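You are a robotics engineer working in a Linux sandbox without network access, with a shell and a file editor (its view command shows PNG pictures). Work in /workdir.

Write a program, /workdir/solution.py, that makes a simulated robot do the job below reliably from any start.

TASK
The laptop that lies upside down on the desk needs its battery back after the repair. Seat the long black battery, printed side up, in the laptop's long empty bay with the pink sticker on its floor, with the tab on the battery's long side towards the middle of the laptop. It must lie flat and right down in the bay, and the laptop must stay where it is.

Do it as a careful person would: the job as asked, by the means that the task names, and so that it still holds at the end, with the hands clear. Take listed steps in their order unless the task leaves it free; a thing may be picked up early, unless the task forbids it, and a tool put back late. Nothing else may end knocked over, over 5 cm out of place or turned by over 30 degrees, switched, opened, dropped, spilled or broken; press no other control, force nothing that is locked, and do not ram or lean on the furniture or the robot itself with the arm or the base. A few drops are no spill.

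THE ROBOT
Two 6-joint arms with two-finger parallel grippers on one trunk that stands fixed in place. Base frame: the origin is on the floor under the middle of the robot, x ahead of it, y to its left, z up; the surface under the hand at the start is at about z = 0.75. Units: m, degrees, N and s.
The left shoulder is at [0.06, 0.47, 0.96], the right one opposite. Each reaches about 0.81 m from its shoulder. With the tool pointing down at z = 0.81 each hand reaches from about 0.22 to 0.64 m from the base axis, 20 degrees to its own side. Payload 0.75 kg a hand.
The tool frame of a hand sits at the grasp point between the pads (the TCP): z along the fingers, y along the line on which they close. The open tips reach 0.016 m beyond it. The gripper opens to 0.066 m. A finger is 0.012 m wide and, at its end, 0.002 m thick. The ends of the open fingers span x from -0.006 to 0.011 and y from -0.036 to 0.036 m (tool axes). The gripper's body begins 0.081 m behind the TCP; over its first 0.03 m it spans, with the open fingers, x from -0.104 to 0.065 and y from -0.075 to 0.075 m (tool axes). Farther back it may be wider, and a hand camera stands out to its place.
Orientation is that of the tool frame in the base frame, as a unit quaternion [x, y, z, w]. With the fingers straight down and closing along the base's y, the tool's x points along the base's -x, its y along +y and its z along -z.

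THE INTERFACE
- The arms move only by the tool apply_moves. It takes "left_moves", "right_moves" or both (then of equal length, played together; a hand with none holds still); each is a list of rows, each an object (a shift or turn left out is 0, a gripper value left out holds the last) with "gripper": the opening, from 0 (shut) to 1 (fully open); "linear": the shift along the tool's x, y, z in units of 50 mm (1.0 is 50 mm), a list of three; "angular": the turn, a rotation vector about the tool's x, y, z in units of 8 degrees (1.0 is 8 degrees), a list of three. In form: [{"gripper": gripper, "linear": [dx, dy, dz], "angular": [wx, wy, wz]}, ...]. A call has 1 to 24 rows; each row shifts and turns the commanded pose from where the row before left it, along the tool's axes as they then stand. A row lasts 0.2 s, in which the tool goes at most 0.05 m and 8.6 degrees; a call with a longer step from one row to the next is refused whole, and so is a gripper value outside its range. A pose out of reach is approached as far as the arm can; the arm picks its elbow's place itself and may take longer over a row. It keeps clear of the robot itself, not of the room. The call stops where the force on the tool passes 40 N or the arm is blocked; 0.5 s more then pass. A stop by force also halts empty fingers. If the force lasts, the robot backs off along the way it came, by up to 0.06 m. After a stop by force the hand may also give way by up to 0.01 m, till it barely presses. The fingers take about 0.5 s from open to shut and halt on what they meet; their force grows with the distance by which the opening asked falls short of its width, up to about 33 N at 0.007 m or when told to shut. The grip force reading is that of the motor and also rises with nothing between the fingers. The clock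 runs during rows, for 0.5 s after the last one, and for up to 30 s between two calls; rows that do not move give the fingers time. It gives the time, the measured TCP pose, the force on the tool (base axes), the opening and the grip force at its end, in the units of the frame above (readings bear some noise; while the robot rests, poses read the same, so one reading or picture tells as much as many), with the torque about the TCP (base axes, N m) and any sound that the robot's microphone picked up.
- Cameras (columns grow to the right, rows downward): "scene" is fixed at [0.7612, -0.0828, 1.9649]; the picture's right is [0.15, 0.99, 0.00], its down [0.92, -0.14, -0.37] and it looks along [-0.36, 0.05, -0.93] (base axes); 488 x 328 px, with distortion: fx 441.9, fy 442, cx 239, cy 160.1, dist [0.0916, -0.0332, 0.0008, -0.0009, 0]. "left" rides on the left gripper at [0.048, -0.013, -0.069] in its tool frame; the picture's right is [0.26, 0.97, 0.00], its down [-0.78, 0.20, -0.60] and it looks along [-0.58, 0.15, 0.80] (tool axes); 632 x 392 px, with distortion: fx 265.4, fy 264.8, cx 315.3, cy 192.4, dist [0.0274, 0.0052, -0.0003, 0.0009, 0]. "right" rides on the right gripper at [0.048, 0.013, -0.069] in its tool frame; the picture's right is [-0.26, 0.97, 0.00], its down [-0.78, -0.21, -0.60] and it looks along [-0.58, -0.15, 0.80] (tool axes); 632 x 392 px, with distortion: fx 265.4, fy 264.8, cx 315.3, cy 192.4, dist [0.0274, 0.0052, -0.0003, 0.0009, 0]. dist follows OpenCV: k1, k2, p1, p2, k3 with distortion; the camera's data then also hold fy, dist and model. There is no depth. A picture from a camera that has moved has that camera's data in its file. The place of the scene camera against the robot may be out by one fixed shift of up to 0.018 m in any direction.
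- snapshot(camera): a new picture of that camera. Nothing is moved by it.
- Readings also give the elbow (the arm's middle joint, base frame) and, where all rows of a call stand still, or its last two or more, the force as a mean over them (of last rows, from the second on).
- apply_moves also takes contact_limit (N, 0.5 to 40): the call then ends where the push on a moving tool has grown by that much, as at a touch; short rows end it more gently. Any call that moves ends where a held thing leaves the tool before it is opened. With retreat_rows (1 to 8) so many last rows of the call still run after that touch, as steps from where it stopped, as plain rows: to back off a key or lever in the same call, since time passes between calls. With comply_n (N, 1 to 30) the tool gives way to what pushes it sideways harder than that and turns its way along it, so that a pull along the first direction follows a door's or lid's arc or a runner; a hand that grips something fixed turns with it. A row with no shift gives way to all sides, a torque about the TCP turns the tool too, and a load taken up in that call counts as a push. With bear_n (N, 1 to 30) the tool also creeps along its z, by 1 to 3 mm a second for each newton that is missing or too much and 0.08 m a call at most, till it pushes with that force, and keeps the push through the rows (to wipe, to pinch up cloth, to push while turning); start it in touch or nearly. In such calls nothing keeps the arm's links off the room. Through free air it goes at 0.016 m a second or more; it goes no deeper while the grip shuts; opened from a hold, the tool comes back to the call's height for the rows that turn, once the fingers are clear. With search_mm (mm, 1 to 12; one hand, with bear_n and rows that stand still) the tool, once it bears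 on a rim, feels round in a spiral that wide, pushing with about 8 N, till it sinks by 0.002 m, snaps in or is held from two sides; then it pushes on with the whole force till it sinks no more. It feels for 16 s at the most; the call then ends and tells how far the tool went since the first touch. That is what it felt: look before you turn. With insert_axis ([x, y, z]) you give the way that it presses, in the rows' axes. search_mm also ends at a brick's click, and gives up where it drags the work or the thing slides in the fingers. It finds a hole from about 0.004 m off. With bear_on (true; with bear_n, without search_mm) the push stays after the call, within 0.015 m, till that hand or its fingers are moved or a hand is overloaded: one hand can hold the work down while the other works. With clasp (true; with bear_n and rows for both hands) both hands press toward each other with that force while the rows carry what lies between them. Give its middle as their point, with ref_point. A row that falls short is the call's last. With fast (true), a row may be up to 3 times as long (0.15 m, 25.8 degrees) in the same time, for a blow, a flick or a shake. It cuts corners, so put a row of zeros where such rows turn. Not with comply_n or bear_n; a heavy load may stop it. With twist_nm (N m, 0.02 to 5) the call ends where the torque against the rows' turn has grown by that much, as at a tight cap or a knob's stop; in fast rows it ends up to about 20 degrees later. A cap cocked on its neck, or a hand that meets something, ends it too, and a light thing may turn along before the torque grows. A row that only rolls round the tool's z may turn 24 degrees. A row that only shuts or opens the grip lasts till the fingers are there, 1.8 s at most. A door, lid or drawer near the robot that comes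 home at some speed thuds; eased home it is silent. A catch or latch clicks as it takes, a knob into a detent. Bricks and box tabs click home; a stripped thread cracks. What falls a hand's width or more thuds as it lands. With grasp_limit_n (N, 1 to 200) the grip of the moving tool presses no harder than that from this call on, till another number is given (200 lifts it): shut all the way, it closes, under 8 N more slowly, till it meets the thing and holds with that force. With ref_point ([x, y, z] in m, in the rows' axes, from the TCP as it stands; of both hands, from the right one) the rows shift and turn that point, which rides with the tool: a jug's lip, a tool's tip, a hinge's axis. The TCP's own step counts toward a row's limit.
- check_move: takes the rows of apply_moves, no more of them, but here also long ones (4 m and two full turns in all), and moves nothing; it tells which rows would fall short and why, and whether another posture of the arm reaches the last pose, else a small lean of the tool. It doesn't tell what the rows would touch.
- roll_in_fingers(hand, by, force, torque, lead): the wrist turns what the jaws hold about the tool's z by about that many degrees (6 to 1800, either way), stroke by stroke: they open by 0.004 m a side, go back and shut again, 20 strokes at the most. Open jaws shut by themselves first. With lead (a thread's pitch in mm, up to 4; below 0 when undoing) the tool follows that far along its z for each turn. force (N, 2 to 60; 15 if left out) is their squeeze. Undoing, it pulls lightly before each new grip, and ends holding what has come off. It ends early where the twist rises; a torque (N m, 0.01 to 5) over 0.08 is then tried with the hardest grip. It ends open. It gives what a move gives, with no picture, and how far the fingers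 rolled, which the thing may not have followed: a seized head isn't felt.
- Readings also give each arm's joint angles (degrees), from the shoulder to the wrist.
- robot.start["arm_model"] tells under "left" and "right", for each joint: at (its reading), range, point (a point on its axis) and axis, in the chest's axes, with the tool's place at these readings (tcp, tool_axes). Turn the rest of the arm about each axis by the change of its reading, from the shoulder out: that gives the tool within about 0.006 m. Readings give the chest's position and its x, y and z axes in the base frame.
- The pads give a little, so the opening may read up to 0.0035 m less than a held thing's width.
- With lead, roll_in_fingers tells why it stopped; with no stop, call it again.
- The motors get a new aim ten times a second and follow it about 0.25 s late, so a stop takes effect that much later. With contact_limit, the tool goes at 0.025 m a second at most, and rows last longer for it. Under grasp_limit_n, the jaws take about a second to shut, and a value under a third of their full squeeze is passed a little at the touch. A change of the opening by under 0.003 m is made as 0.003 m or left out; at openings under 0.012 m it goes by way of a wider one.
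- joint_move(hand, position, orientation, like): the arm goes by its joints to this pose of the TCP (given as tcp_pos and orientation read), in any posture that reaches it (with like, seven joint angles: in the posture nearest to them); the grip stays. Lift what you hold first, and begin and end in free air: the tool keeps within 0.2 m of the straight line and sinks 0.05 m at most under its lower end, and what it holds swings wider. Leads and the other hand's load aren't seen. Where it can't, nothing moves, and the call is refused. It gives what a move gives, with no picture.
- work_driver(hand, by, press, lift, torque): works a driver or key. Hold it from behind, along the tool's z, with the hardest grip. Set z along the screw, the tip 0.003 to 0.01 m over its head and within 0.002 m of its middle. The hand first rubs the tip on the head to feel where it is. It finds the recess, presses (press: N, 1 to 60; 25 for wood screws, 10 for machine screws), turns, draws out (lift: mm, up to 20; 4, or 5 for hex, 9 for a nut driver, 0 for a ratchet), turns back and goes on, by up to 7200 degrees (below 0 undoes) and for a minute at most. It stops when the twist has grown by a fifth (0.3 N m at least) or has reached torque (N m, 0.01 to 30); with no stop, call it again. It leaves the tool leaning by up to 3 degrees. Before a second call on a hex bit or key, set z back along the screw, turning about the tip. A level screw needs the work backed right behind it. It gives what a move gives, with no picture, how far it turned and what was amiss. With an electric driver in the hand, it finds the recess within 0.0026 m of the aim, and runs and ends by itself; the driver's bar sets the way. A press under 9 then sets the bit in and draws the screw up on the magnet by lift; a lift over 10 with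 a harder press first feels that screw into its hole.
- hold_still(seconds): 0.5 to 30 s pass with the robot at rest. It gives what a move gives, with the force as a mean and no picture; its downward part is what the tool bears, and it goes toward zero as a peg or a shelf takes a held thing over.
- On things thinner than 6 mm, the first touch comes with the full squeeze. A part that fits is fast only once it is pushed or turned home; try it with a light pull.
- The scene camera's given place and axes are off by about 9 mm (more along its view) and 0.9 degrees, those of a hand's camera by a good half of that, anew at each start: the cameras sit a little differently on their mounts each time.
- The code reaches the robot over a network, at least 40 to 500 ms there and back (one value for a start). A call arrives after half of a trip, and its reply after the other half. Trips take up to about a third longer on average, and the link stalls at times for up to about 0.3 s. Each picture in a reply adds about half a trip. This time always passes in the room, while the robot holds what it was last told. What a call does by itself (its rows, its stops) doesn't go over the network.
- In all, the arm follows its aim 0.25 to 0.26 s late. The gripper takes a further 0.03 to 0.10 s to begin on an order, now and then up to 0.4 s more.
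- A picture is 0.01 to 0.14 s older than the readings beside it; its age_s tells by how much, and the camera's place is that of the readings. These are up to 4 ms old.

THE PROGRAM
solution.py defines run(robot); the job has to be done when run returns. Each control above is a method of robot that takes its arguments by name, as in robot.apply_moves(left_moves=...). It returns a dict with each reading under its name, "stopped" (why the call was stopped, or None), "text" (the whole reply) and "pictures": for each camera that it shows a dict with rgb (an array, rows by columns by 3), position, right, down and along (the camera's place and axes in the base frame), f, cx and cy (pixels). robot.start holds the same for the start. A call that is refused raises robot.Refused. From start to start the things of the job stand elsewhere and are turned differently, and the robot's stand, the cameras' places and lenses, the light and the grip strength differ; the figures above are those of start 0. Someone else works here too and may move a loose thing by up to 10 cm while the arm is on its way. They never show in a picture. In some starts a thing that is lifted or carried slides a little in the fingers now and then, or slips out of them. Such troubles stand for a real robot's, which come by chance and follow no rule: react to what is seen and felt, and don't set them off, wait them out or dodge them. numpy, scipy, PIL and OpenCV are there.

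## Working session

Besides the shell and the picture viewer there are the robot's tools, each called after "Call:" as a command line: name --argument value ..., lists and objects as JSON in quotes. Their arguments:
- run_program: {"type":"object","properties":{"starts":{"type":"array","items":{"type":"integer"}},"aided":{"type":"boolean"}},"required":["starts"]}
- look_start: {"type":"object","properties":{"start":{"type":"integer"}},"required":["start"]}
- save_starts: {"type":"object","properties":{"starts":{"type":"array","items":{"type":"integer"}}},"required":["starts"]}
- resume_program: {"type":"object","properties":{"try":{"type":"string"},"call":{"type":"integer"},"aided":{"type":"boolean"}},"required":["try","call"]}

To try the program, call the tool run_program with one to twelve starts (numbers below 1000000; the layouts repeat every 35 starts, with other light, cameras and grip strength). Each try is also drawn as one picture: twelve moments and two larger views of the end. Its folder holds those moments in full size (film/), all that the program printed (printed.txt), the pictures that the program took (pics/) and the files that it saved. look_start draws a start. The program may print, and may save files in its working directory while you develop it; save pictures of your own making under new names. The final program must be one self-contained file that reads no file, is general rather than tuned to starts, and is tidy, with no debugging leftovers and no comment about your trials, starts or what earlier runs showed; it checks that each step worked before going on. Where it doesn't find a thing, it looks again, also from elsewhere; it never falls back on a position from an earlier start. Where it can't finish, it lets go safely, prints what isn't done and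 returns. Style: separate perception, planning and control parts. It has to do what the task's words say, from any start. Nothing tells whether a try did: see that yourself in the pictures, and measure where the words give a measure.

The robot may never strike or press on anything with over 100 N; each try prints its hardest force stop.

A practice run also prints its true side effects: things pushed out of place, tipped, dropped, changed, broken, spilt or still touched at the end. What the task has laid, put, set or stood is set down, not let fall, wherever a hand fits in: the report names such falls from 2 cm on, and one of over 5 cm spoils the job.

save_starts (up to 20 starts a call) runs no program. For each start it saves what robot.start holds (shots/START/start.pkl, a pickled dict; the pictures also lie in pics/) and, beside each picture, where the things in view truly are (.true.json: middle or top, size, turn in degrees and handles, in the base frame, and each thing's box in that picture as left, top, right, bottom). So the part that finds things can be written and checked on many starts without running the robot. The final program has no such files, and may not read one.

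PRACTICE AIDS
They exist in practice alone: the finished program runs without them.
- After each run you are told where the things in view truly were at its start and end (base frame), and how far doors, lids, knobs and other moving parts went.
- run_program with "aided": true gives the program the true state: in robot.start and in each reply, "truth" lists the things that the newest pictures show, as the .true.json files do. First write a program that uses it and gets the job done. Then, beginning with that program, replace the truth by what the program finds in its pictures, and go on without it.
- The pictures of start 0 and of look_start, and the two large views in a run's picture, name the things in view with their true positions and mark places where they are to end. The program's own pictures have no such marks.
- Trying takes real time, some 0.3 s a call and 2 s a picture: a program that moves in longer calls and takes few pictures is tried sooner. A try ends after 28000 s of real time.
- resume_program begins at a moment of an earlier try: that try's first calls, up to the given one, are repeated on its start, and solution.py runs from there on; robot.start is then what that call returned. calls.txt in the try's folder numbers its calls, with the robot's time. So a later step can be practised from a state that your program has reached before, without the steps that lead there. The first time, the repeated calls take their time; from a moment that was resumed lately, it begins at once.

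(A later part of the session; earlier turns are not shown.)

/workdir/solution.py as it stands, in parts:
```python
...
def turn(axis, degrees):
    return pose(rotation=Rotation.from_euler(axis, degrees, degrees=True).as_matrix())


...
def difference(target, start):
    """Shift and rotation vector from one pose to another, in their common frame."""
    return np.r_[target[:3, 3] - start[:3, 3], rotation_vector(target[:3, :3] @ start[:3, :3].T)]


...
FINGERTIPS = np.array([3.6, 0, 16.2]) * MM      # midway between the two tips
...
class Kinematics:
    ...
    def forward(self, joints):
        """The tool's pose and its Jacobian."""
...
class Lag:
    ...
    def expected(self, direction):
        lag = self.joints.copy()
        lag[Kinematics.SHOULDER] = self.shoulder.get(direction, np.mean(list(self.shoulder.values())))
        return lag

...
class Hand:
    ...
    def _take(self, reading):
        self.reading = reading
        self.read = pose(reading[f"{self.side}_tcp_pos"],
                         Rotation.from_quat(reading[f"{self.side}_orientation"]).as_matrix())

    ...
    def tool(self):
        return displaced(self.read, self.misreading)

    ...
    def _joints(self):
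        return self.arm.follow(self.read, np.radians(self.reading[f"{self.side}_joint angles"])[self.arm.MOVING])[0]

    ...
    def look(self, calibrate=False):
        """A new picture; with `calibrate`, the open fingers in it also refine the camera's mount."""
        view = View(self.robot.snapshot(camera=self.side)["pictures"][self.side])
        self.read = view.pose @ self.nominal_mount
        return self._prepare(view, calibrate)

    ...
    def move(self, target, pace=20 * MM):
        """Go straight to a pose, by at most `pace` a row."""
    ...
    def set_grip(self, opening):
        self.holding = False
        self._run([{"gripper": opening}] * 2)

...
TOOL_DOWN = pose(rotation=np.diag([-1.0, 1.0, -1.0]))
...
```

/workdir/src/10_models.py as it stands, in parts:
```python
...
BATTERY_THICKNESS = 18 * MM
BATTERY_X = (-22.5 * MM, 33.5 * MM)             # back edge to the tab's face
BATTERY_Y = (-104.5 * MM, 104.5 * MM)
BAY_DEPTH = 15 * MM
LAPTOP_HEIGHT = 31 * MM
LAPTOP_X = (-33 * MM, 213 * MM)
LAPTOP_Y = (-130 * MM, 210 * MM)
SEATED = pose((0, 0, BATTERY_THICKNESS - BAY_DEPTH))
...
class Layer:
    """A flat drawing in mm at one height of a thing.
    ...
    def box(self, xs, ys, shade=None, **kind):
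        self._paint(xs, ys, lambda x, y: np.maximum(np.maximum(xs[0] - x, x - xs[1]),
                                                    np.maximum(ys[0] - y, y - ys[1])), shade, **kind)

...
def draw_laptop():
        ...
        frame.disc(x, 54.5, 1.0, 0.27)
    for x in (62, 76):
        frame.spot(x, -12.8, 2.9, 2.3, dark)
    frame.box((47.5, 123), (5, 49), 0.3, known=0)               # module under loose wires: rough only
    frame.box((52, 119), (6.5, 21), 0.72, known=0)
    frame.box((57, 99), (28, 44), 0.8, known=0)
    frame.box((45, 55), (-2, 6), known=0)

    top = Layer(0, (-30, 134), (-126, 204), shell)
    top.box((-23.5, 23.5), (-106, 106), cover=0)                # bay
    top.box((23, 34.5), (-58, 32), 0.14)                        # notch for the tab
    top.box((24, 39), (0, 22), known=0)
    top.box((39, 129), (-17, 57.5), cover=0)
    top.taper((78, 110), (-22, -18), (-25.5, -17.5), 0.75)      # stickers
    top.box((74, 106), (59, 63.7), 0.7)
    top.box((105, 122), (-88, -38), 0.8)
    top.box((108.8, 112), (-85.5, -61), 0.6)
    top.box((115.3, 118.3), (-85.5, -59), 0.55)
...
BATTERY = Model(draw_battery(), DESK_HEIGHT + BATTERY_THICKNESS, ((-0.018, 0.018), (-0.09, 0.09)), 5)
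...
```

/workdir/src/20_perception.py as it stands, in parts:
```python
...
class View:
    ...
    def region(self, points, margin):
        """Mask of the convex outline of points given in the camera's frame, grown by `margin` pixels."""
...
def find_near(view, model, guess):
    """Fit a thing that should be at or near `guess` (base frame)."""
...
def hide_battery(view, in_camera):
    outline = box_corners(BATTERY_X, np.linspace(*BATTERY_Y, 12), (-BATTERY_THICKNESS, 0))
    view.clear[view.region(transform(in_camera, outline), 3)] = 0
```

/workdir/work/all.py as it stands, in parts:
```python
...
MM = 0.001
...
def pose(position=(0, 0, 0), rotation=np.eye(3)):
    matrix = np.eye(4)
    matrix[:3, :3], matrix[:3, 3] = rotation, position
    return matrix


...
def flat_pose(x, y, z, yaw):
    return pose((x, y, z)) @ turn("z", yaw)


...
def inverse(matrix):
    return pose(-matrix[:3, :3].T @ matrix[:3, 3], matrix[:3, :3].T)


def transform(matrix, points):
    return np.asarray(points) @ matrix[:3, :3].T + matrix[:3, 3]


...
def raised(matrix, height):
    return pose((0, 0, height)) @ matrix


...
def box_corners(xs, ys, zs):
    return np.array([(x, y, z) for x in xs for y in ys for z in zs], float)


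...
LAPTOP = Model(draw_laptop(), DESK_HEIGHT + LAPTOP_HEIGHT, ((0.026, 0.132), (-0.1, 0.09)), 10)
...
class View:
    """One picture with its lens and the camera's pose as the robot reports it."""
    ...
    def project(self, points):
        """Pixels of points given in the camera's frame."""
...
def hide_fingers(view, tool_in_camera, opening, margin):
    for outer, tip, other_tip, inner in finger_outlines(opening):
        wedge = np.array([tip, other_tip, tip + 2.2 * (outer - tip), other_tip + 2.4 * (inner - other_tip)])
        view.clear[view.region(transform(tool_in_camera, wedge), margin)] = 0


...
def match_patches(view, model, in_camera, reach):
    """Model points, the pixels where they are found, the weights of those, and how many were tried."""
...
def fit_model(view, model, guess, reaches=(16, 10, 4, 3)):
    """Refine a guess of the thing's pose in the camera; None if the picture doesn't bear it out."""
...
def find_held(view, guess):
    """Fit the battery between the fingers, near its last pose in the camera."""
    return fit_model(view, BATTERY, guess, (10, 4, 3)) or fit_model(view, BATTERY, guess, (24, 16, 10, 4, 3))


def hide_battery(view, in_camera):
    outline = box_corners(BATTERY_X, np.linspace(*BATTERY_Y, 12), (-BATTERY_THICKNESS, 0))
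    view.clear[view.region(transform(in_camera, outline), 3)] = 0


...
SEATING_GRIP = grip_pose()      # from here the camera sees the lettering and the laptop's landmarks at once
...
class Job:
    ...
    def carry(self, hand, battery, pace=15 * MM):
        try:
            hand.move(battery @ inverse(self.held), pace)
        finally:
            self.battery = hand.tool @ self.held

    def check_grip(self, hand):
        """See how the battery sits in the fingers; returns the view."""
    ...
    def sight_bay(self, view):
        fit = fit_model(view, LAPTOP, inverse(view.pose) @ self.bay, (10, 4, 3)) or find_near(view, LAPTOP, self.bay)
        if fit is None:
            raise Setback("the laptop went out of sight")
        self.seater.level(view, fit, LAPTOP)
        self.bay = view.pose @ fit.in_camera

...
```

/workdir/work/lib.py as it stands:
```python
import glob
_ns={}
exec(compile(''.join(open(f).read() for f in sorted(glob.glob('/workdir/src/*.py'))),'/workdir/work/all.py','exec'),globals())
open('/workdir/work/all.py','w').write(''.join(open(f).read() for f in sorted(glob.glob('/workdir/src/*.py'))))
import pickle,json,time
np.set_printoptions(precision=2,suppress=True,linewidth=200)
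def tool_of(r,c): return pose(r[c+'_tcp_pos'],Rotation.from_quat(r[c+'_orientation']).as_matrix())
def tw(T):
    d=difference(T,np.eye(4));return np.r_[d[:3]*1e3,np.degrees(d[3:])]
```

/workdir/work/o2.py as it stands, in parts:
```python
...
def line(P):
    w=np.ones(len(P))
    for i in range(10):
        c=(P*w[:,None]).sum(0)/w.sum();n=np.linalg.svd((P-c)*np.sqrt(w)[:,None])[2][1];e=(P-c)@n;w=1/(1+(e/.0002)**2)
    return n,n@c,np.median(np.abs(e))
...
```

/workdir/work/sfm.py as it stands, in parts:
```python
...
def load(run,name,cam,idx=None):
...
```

View /workdir/work/a.png

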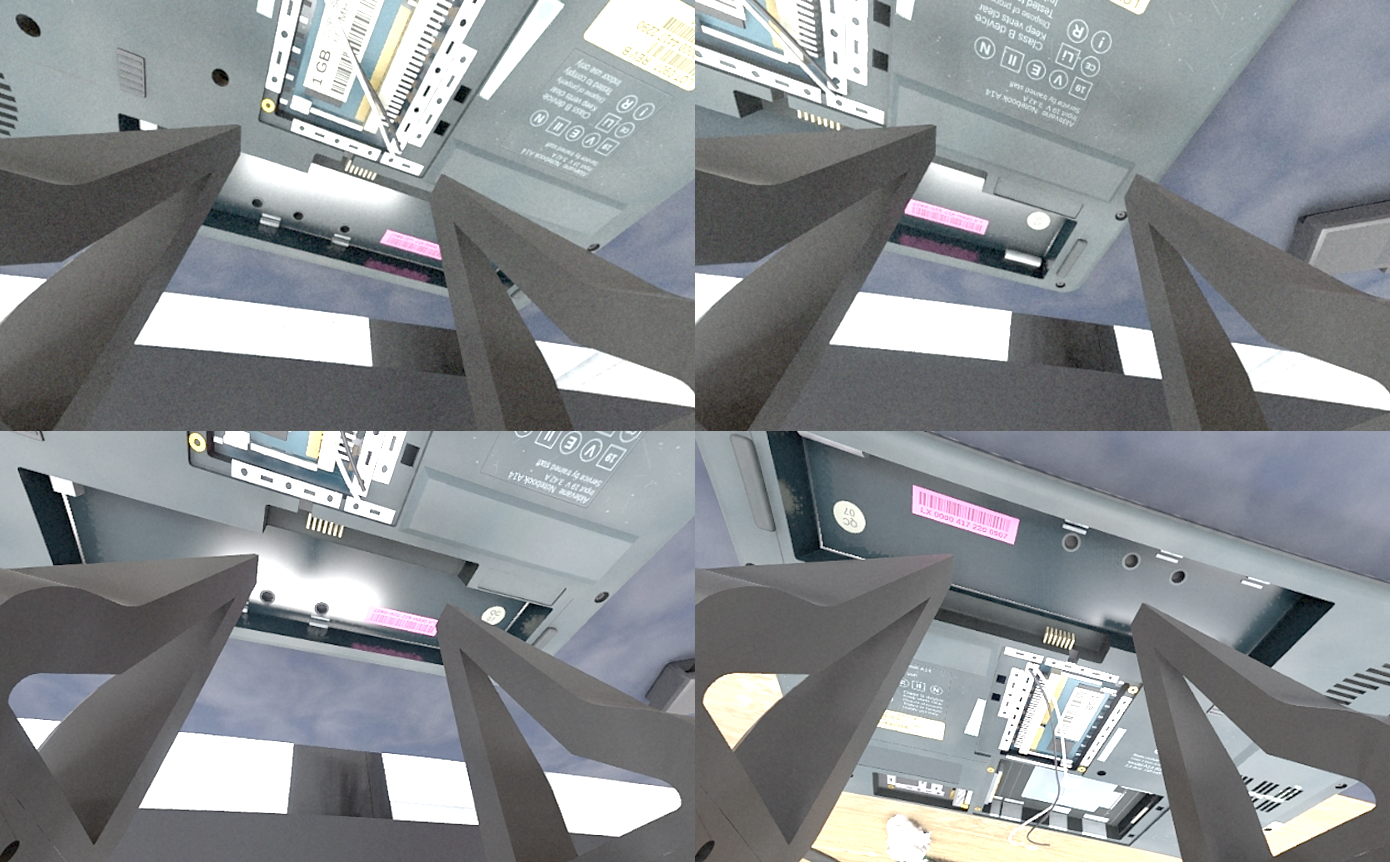

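```bash
cd /workdir
cat >> work/lib.py <<'E'
def rec_view(r):
    n,side,rgb,lens,dist,P,mount,op=r
    v=View(dict(rgb=rgb,f=lens[0,0],fy=lens[1,1],cx=lens[0,2],cy=lens[1,2],dist=dist,right=P[:3,0],down=P[:3,1],along=P[:3,2],position=P[:3,3]))
    hide_fingers(v,mount,op,5); return v
def overlay(v,model,T,reach=3):
    pts,pix,w,tried=match_patches(v,model,T,reach)
    im=cv2.resize((255*(v.rgb/255.)**0.6).astype(np.uint8),None,fx=2,fy=2,interpolation=cv2.INTER_CUBIC)
    im[cv2.resize(v.clear,None,fx=2,fy=2,interpolation=cv2.INTER_NEAREST)==0]//=2
    pr=v.project(transform(T,pts))
    for a,b,ww in zip(pr,pix,w):
        e=np.linalg.norm(ww@(a-b))
        cv2.circle(im,tuple(int(2*x) for x in a),3,(0,255,0) if e<0.5 else (255,0,0),-1)
        cv2.line(im,tuple(int(2*x) for x in a),tuple(int(2*x) for x in a+8*(b-a)),(255,255,0),1)
    return im
E
cat > work/c4.py <<'E'
exec(open('/workdir/work/lib.py').read())
R={r[0]:r for r in pickle.load(open('runs/007_start0/rec.pkl','rb'))}
bay=flat_pose(0.4335,0.1303,0.781,-0.5); t=[]
for n in (63,65,67,69):
    v=rec_view(R[n]); mount=R[n][6]
    fb=find_held(v,mount@inverse(SEATING_GRIP)); hide_battery(v,fb.in_camera)
    f=fit_model(v,LAPTOP,inverse(v.pose)@bay,(10,4,3))
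    print(n,f.marks,f.share,tw(inverse(f.in_camera)@fb.in_camera))
    t.append(overlay(v,LAPTOP,f.in_camera))
cv2.imwrite('work/a.png',np.vstack([t[1],t[2]])[...,::-1])
E
python3 work/c4.py
```

```text
63 50 0.8771929824561403 [-0.54 -2.83 33.31 -0.73 -0.49  0.88]
65 37 0.5522388059701493 [-0.12  1.06 17.21  0.29 -0.75  0.32]
67 34 0.5 [-0.08  2.19 14.23  0.68 -0.63 -0.04]
69 41 0.5694444444444444 [ 1.    0.92 11.66  1.96 -0.32 -0.06]
```

View /workdir/work/a.png

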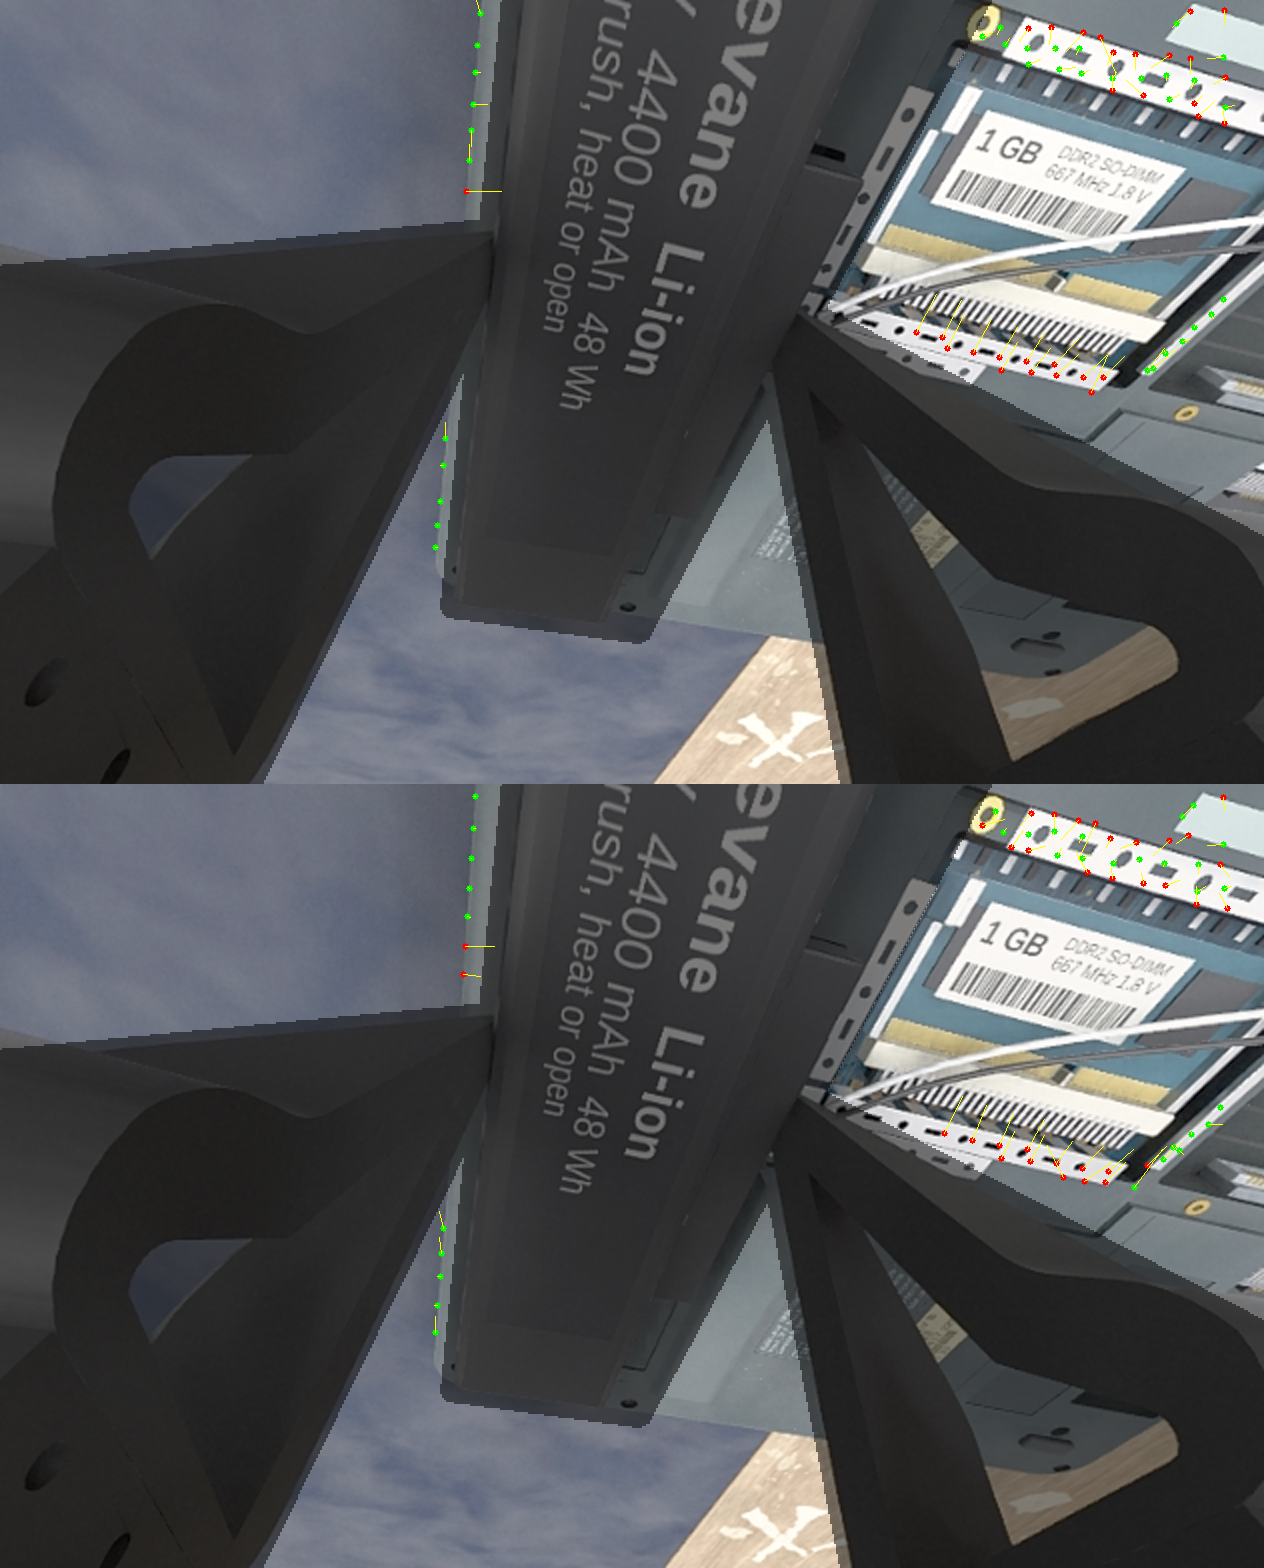

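```bash
cd /workdir; python3 - <<'E'
import re
s=open('src/10_models.py').read()
s=s.replace('''    top = Layer(0, (-30, 134), (-126, 204), shell)
''','''    top = Layer(0, (-80, 134), (-170, 204), shell)
    top.box((-80, -28.5), (-170, 204), known=0)                 # the desk beyond the laptop's edges
    top.box((-80, 134), (-170, -124), known=0)
''')
s=s.replace('''BATTERY_X = (-22.5 * MM, 33.5 * MM)             # back edge to the tab's face
BATTERY_Y = (-104.5 * MM, 104.5 * MM)
''','''BATTERY_X = (-22.5 * MM, 33.5 * MM)             # back edge to the tab's face
BATTERY_Y = (-104.5 * MM, 104.5 * MM)
BODY_X = (-22.5 * MM, 22.5 * MM)
TAB_Y, TAB_Z = (-56 * MM, 30 * MM), (-11.5 * MM, -4.5 * MM)
''')
open('src/10_models.py','w').write(s)
s=open('src/20_perception.py').read()
s=s.replace('''    outline = box_corners(BATTERY_X, np.linspace(*BATTERY_Y, 12), (-BATTERY_THICKNESS, 0))
    view.clear[view.region(transform(in_camera, outline), 3)] = 0
''','''    for xs, ys, zs in ((BODY_X, BATTERY_Y, (-BATTERY_THICKNESS, 0)), (BATTERY_X, TAB_Y, TAB_Z)):
        view.clear[view.region(transform(in_camera, box_corners(xs, np.linspace(*ys, 12), zs)), 3)] = 0
''')
open('src/20_perception.py','w').write(s)
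E
cat > work/c4.py <<'E'
exec(open('/workdir/work/lib.py').read())
R={r[0]:r for r in pickle.load(open('runs/007_start0/rec.pkl','rb'))}
bay=flat_pose(0.4335,0.1303,0.781,-0.5); t=[]
for n in (63,65,67,69,71,74,76,78,82,95):
    v=rec_view(R[n]); mount=R[n][6]
    fb=find_held(v,mount@inverse(SEATING_GRIP)) if n<72 else find_near(v,BATTERY,bay@raised(SEATED,0.006)); hide_battery(v,fb.in_camera)
    f=fit_model(v,LAPTOP,inverse(v.pose)@bay,(10,4,3))
    print(n,f.marks,round(f.share,2),tw(inverse(f.in_camera)@fb.in_camera),tw(inverse(bay)@v.pose@f.in_camera))
    t.append(overlay(v,LAPTOP,f.in_camera))
cv2.imwrite('work/a.png',np.vstack([t[2],t[5]])[...,::-1])
E
python3 work/c4.py
```

```text
63 56 0.82 [-0.28 -2.71 33.42 -0.82 -0.36  0.82] [-0.71  0.29  0.56  0.64  0.62 -0.8 ]
65 55 0.81 [-1.09  0.92 21.33 -0.13  0.59  0.38] [-0.12  0.22  0.17  0.2  -0.24 -0.9 ]
67 60 0.83 [-1.09  2.31 18.6  -0.01  0.87 -0.09] [-0.19 -0.2  -0.5   0.47 -0.31 -0.79]
69 53 0.77 [ 0.17  1.02 15.61  1.23  1.1  -0.1 ] [ 0.01  0.17 -5.08  0.68 -1.26 -0.87]
71 53 0.8 [ 1.39 -1.46 16.14 -0.27  1.56 -0.07] [-0.59  0.13 -3.55  0.65 -1.2  -0.88]
74 77 0.87 [-0.05 -0.79  9.84  3.35  0.06  0.42] [ 1.03  0.78 -4.04  0.96 -1.67 -0.73]
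76 54 0.84 [-0.04 -0.78  9.52  2.49 -0.35  0.41] [ 2.05  0.13 -2.09  0.32 -0.94 -0.02]
78 83 0.88 [-0.12 -0.73 10.12  3.16  0.87  0.35] [ 1.69 -0.17 -1.55  0.12 -1.15 -0.45]
82 72 0.83 [-0.1  -0.74  9.94  3.22  0.3   0.3 ] [ 0.94 -0.18 -1.51  0.01 -1.04 -0.67]
95 54 0.79 [-0.13 -0.66  9.99  3.22  0.28  0.31] [ 0.63  0.02 -1.51  0.03 -1.09 -0.7 ]
```

View /workdir/work/a.png

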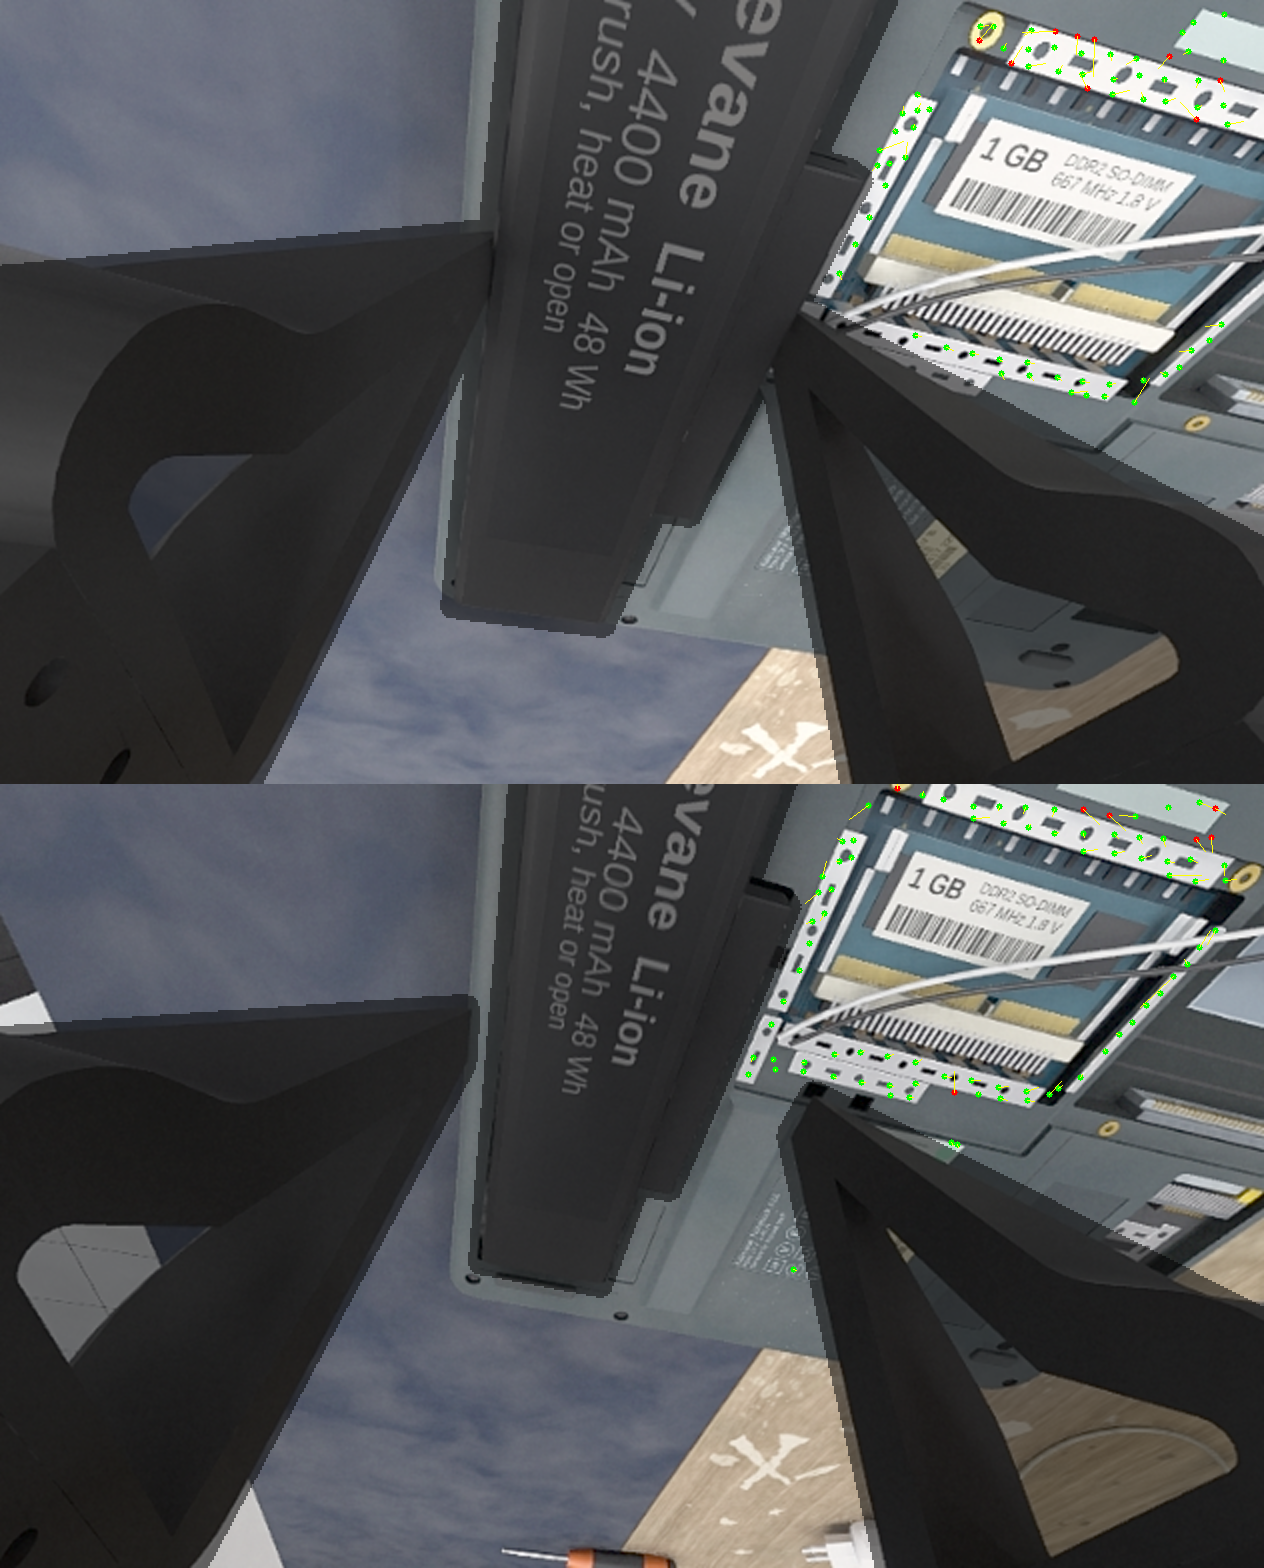

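```bash
cd /workdir; cat > work/exp3.py <<'E'


import pickle
np.set_printoptions(precision=1, suppress=True, linewidth=200)
class R:
    def __init__(s, r):
        s._r=r; s.start=pickle.load(open('/workdir/shots/0/start.pkl','rb')); s.Refused=r.Refused
    def __getattr__(s,k): return getattr(s._r,k)
def tw(T):
    d=difference(T,np.eye(4));return np.r_[d[:3]*1e3,np.degrees(d[3:])]
def show(robot,tag,o=None):
    if o: print(tag,o['left_ft_force'],o['stopped'],[l for l in o['text'].split('\n') if not l.startswith(('left','right_','chest','time'))])
    t=robot.snapshot(camera='left')['truth']
    print('   ',[(x['name'][-6:],x['centre'],x.get('tilt'),x.get('now')) for x in t if x['name'] in('laptop','laptop battery','battery lock slider')])
def entry(depth): return pose((14.5*MM,0,-depth))@turn('y',10)@pose((-22.5*MM,0,18*MM))
EDGE=box_corners([22.5*MM],BATTERY_Y,[-18*MM])
def run(robot):
    r=R(robot); j=Job(r); h=j.seater=j.hands[0]; h._take(robot.start)
    h.lag.shoulder={1:np.radians(-0.3),-1:np.radians(2.5)}
    h.aim=h.arm.forward(h._joints()-h.lag.expected(1))[0]
    h.misreading=np.r_[0,0,0.0017,np.radians([-3.2,1.6,0])]
    h.mount=pose(np.array([0.6,-3.3,6.6])*MM)@h.nominal_mount
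    j.bay=flat_pose(0.4335,0.1303,0.781,-0.5); j.held=inverse(SEATING_GRIP); h.holding=True
    j.sight_bay(j.check_grip(h))
    depth=-8*MM
    for k in range(25):
        j.carry(h,j.bay@entry(depth),pace=3*MM)
        j.sight_bay(j.check_grip(h))
        b=inverse(j.bay)@h.tool@j.held; e=transform(b,EDGE); err=e-transform(entry(0),EDGE)
        print(k,depth,tw(b),(err*1e3).ravel(),h.reading['left_ft_force'])
        if err[:,2].max()<-4.5*MM: break
        if err[:,2].max()<-1.5*MM or np.abs(err[:,0]).max()<2*MM and abs(err[0,1])<1*MM and err[:,2].min()<5*MM: depth=6.5*MM
        else: depth=-2.5*MM
    h.set_grip(1); show(robot,'released',h.reading)
    def see():
        v=h.look(); f=find_near(v,BATTERY,j.battery); hide_battery(v,f.in_camera); j.sight_bay(v); j.battery=v.pose@f.in_camera
        print('  battery',tw(inverse(j.bay)@j.battery),'tips',tw(inverse(j.bay)@h.tool@pose(FINGERTIPS))[:3])
    see()
    P=lambda x,z,y=0.03: j.bay@pose((x+0.033,y,z))@turn('z',-90)@TOOL_DOWN@pose(-FINGERTIPS)
    h.move(raised(h.tool,12*MM),5*MM); h.move(P(-0.034,0.022)); see()
    h.move(P(-0.034,0.011),4*MM); h.move(P(-0.034,0.0055),3*MM); see()
    for x in (-0.028,-0.024,-0.0215):
        h.move(P(x,0.005),2*MM); show(robot,f'push {x}',h.reading); see()
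    h.move(P(-0.026,0.03),5*MM); show(robot,'up',h.reading); see()
E
cat src/*.py work/exp3.py > solution.py
```

```text
(no output)
```

Call:
resume_program --try "007_start0" --call 62 --aided true

```text
start 0: the program ran to its end; ended at 124 s after 40 calls; force stops 0; side effects: battery latch was changed; picture: runs/010_start0/film.png
truly, at the start (base frame, m): laptop battery middle [0.452, -0.169, 0.759], turned -61.0 degrees; battery bay top [0.43, 0.128, 0.766], turned -90.0 degrees; case screw middle [0.406, 0.011, 0.777], turned -90.0 degrees; memory clip on the battery side middle [0.48, 0.17, 0.777], slid to 0.0 (shut 0.0, open 0.004); battery lock slider middle [0.461, 0.225, 0.777], slid to 0.0 (shut 0.0, open 0.006); blue memory module middle [0.515, 0.16, 0.775], turned -90.0 degrees; laptop middle [0.52, 0.168, 0.771], turned -90.0 degrees; cross head screwdriver middle [0.524, -0.35, 0.758], turned -90.0 degrees; laptop lid middle [0.52, 0.167, 0.754], turned to -0.0 degrees (shut 0.0, open 130.0); white antenna wire middle [0.574, 0.162, 0.782]; black antenna wire middle [0.578, 0.165, 0.782]; brown notebook cover middle [0.636, -0.435, 0.765], turned to -0.0 degrees (shut 0.0, open 180.0); brown notebook middle [0.636, -0.435, 0.761], turned -78.0 degrees; usb charger middle [0.704, -0.238, 0.764], turned 124.0 degrees; white usb plug middle [0.742, -0.213, 0.764], turned 124.0 degrees
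truly, at the end (base frame, m): laptop battery middle [0.435, 0.127, 0.775], turned -90.0 degrees; battery bay top [0.43, 0.127, 0.766], turned -90.0 degrees; memory clip on the battery side middle [0.48, 0.17, 0.777], slid to 0.0 (shut 0.0, open 0.004); blue memory module middle [0.515, 0.16, 0.775], turned -90.0 degrees; laptop middle [0.52, 0.168, 0.771], turned -90.0 degrees; laptop lid middle [0.52, 0.167, 0.754], turned to -0.0 degrees (shut 0.0, open 130.0); memory clip on the disk side middle [0.55, 0.17, 0.777], slid to 0.0 (shut 0.0, open 0.004); white antenna wire middle [0.574, 0.162, 0.782]; black antenna wire middle [0.578, 0.165, 0.782]; cross head screwdriver middle [0.524, -0.35, 0.758], turned -90.0 degrees; crumpled tissue middle [0.767, 0.065, 0.76]; brown notebook cover middle [0.636, -0.435, 0.765], turned to -0.0 degrees (shut 0.0, open 180.0); brown notebook middle [0.636, -0.435, 0.761], turned -78.0 degrees; green notebook cover middle [0.689, -0.485, 0.757], turned to -0.0 degrees (shut 0.0, open 180.0); green notebook middle [0.689, -0.485, 0.753], turned -94.0 degrees
truly, parts that move: memory clip on the battery side slides from 0 (shut) to 4 (open) mm: 0 at the start, 0 to 0 on the way, 0 at the end; battery lock slider slides from 0 (shut) to 6 (open) mm: 0 at the start, 0 to 0 on the way, 0 at the end; laptop lid turns from 0 (shut) to 130 (open) degrees: -0 at the start, -0 to -0 on the way, -0 at the end; brown notebook cover turns from 0 (shut) to 180 (open) degrees: -0 at the start, -0 to -0 on the way, -0 at the end; green notebook cover turns from 0 (shut) to 180 (open) degrees: -0 at the start, -0 to -0 on the way, -0 at the end; memory clip on the disk side slides from 0 (shut) to 4 (open) mm: 0 at the start, 0 to 0 on the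 way, 0 at the end
0 -0.008 [ 0.4 -4.  49.9 -1.8  8.1 -0.2] [ 5.4 -4.7 32.2  5.8 -4.8 25.6] [-14.2, 11.3, -2.1]
1 -0.0025 [ 0.3 -3.  39.4 -1.6  8.8 -0.2] [ 5.1 -3.5 21.   5.5 -3.6 15.3] [-4.3, 3.5, 2.4]
2 -0.0025 [-0.3 -1.2 32.2 -0.6  9.2 -0. ] [ 4.6 -1.4 12.   4.5 -1.4  9.7] [-0.8, 1.2, 1.5]
3 -0.0025 [-1.8  0.3 27.1 -0.5  9.8 -0.1] [2.7 0.1 6.4 2.9 0.1 4.6] [-7.5, 6.5, 0.8]
4 -0.0025 [-4.   1.  23.9  0.2 10.5 -0.1] [0.1 1.  1.8 0.5 1.  2.4] [-10.3, 9.5, 0.5]
5 -0.0025 [ 1.9 -3.3 47.8 -1.   7.7  0.3] [ 7.9 -3.5 28.6  6.7 -3.5 25.2] [8.1, -6.3, -9.8]
6 -0.0025 [-2.7 -0.7 25.9 -0.3  9.6  0. ] [ 2.1 -0.8  4.8  2.  -0.8  3.9] [1.6, -1.6, 3.3]
7 -0.0025 [-3.9  0.4 22.2 -0.1 10.2 -0. ] [0.5 0.4 0.6 0.5 0.4 0.3] [-10.5, 10.2, -0.2]
8 0.006500000000000001 [-4.2  1.2 15.1  0.4 10.4  0. ] [ 0.2  1.3 -7.4  0.2  1.3 -6. ] [-6.6, 7.0, 2.4]
released [-1.2, 1.9, 2.6] None []
    [('attery', [0.429, 0.128, 0.78], 9, None), ('laptop', [0.52, 0.168, 0.771], 0, None)]
  battery [-4.1  1.   9.  -0.4 10.  -0.1] tips [-0.9  0.2  4.3]
  battery [-4.   0.9  8.8 -0.1  9.5  0.1] tips [ 4.9 27.9 35.3]
  battery [-3.9  1.   8.6 -0.3  9.5  0. ] tips [-0.3 29.5  5.6]
push -0.028 [-13.1, 11.2, 2.6] None []
    [('attery', [0.429, 0.128, 0.78], 9, None), ('laptop', [0.52, 0.168, 0.771], 0, None)]
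  battery [-3.9  1.   8.6 -0.2  9.5  0.1] tips [ 4.1 31.   3. ]
push -0.024 [-14.4, 10.0, 1.5] None []
    [('attery', [0.432, 0.128, 0.779], 9, None), ('laptop', [0.52, 0.168, 0.771], 0, None)]
  battery [-1.9  0.3  8.4 -0.3  9.1  0.2] tips [ 7.1 29.8  2.9]
push -0.0215 [-14.5, 9.9, 4.6] None []
    [('attery', [0.433, 0.128, 0.779], 9, None), ('laptop', [0.52, 0.168, 0.771], 0, None)]
  battery [-0.2  0.   8.8 -0.1  9.1  1.3] tips [ 8.4 29.2  3.7]
up [10.9, -9.7, -7.2] None ['heard: click']
    [('attery', [0.435, 0.127, 0.775], 0, None), ('laptop', [0.52, 0.168, 0.771], 0, None)]
  battery [-0.1 -0.6  3.8 -0.1  0.4 -0.4] tips [14.9 29.8 39.2]
```

```bash
cd /workdir
cat shots/*/pics/*.true.json | grep -o '"name": "[^"]*"' | sort | uniq -c | sort -rn | head -70; grep -il latch -r shots start0 runs --include=*.json --include=*.txt | head; ls runs/010_start0 runs/010_start0/pics | head -40
```

```text
    105 "name": "laptop"
    105 "name": "laptop lid"
    105 "name": "laptop battery"
    105 "name": "blue memory module"
    105 "name": "battery lock slider"
    105 "name": "battery bay"
    102 "name": "white antenna wire"
    102 "name": "black antenna wire"
     93 "name": "cross head screwdriver"
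     90 "name": "memory clip on the battery side"
     42 "name": "usb charger"
     39 "name": "case screw"
     27 "name": "white usb plug"
     27 "name": "memory clip on the disk side"
     27 "name": "brown notebook"
     27 "name": "brown notebook cover"
     18 "name": "crumpled tissue"
      6 "name": "green notebook"
      6 "name": "green notebook cover"
      3 "name": "wireless card"
      3 "name": "black usb plug"
runs/010_start0:
calls.txt
film
film.png
pics
printed.txt
solution.py

runs/010_start0/pics:
078_left.json
078_left.png
081_left.json
081_left.png
083_left.json
083_left.png
086_left.json
086_left.png
088_left.json
088_left.png
090_left.json
090_left.png
093_left.json
093_left.png
095_left.json
095_left.png
098_left.json
098_left.png
100_left.json
100_left.png
102_left.json
102_left.png
103_left.json
103_left.png
107_left.json
107_left.png
111_left.json
111_left.png
113_left.json
113_left.png
114_left.json
```

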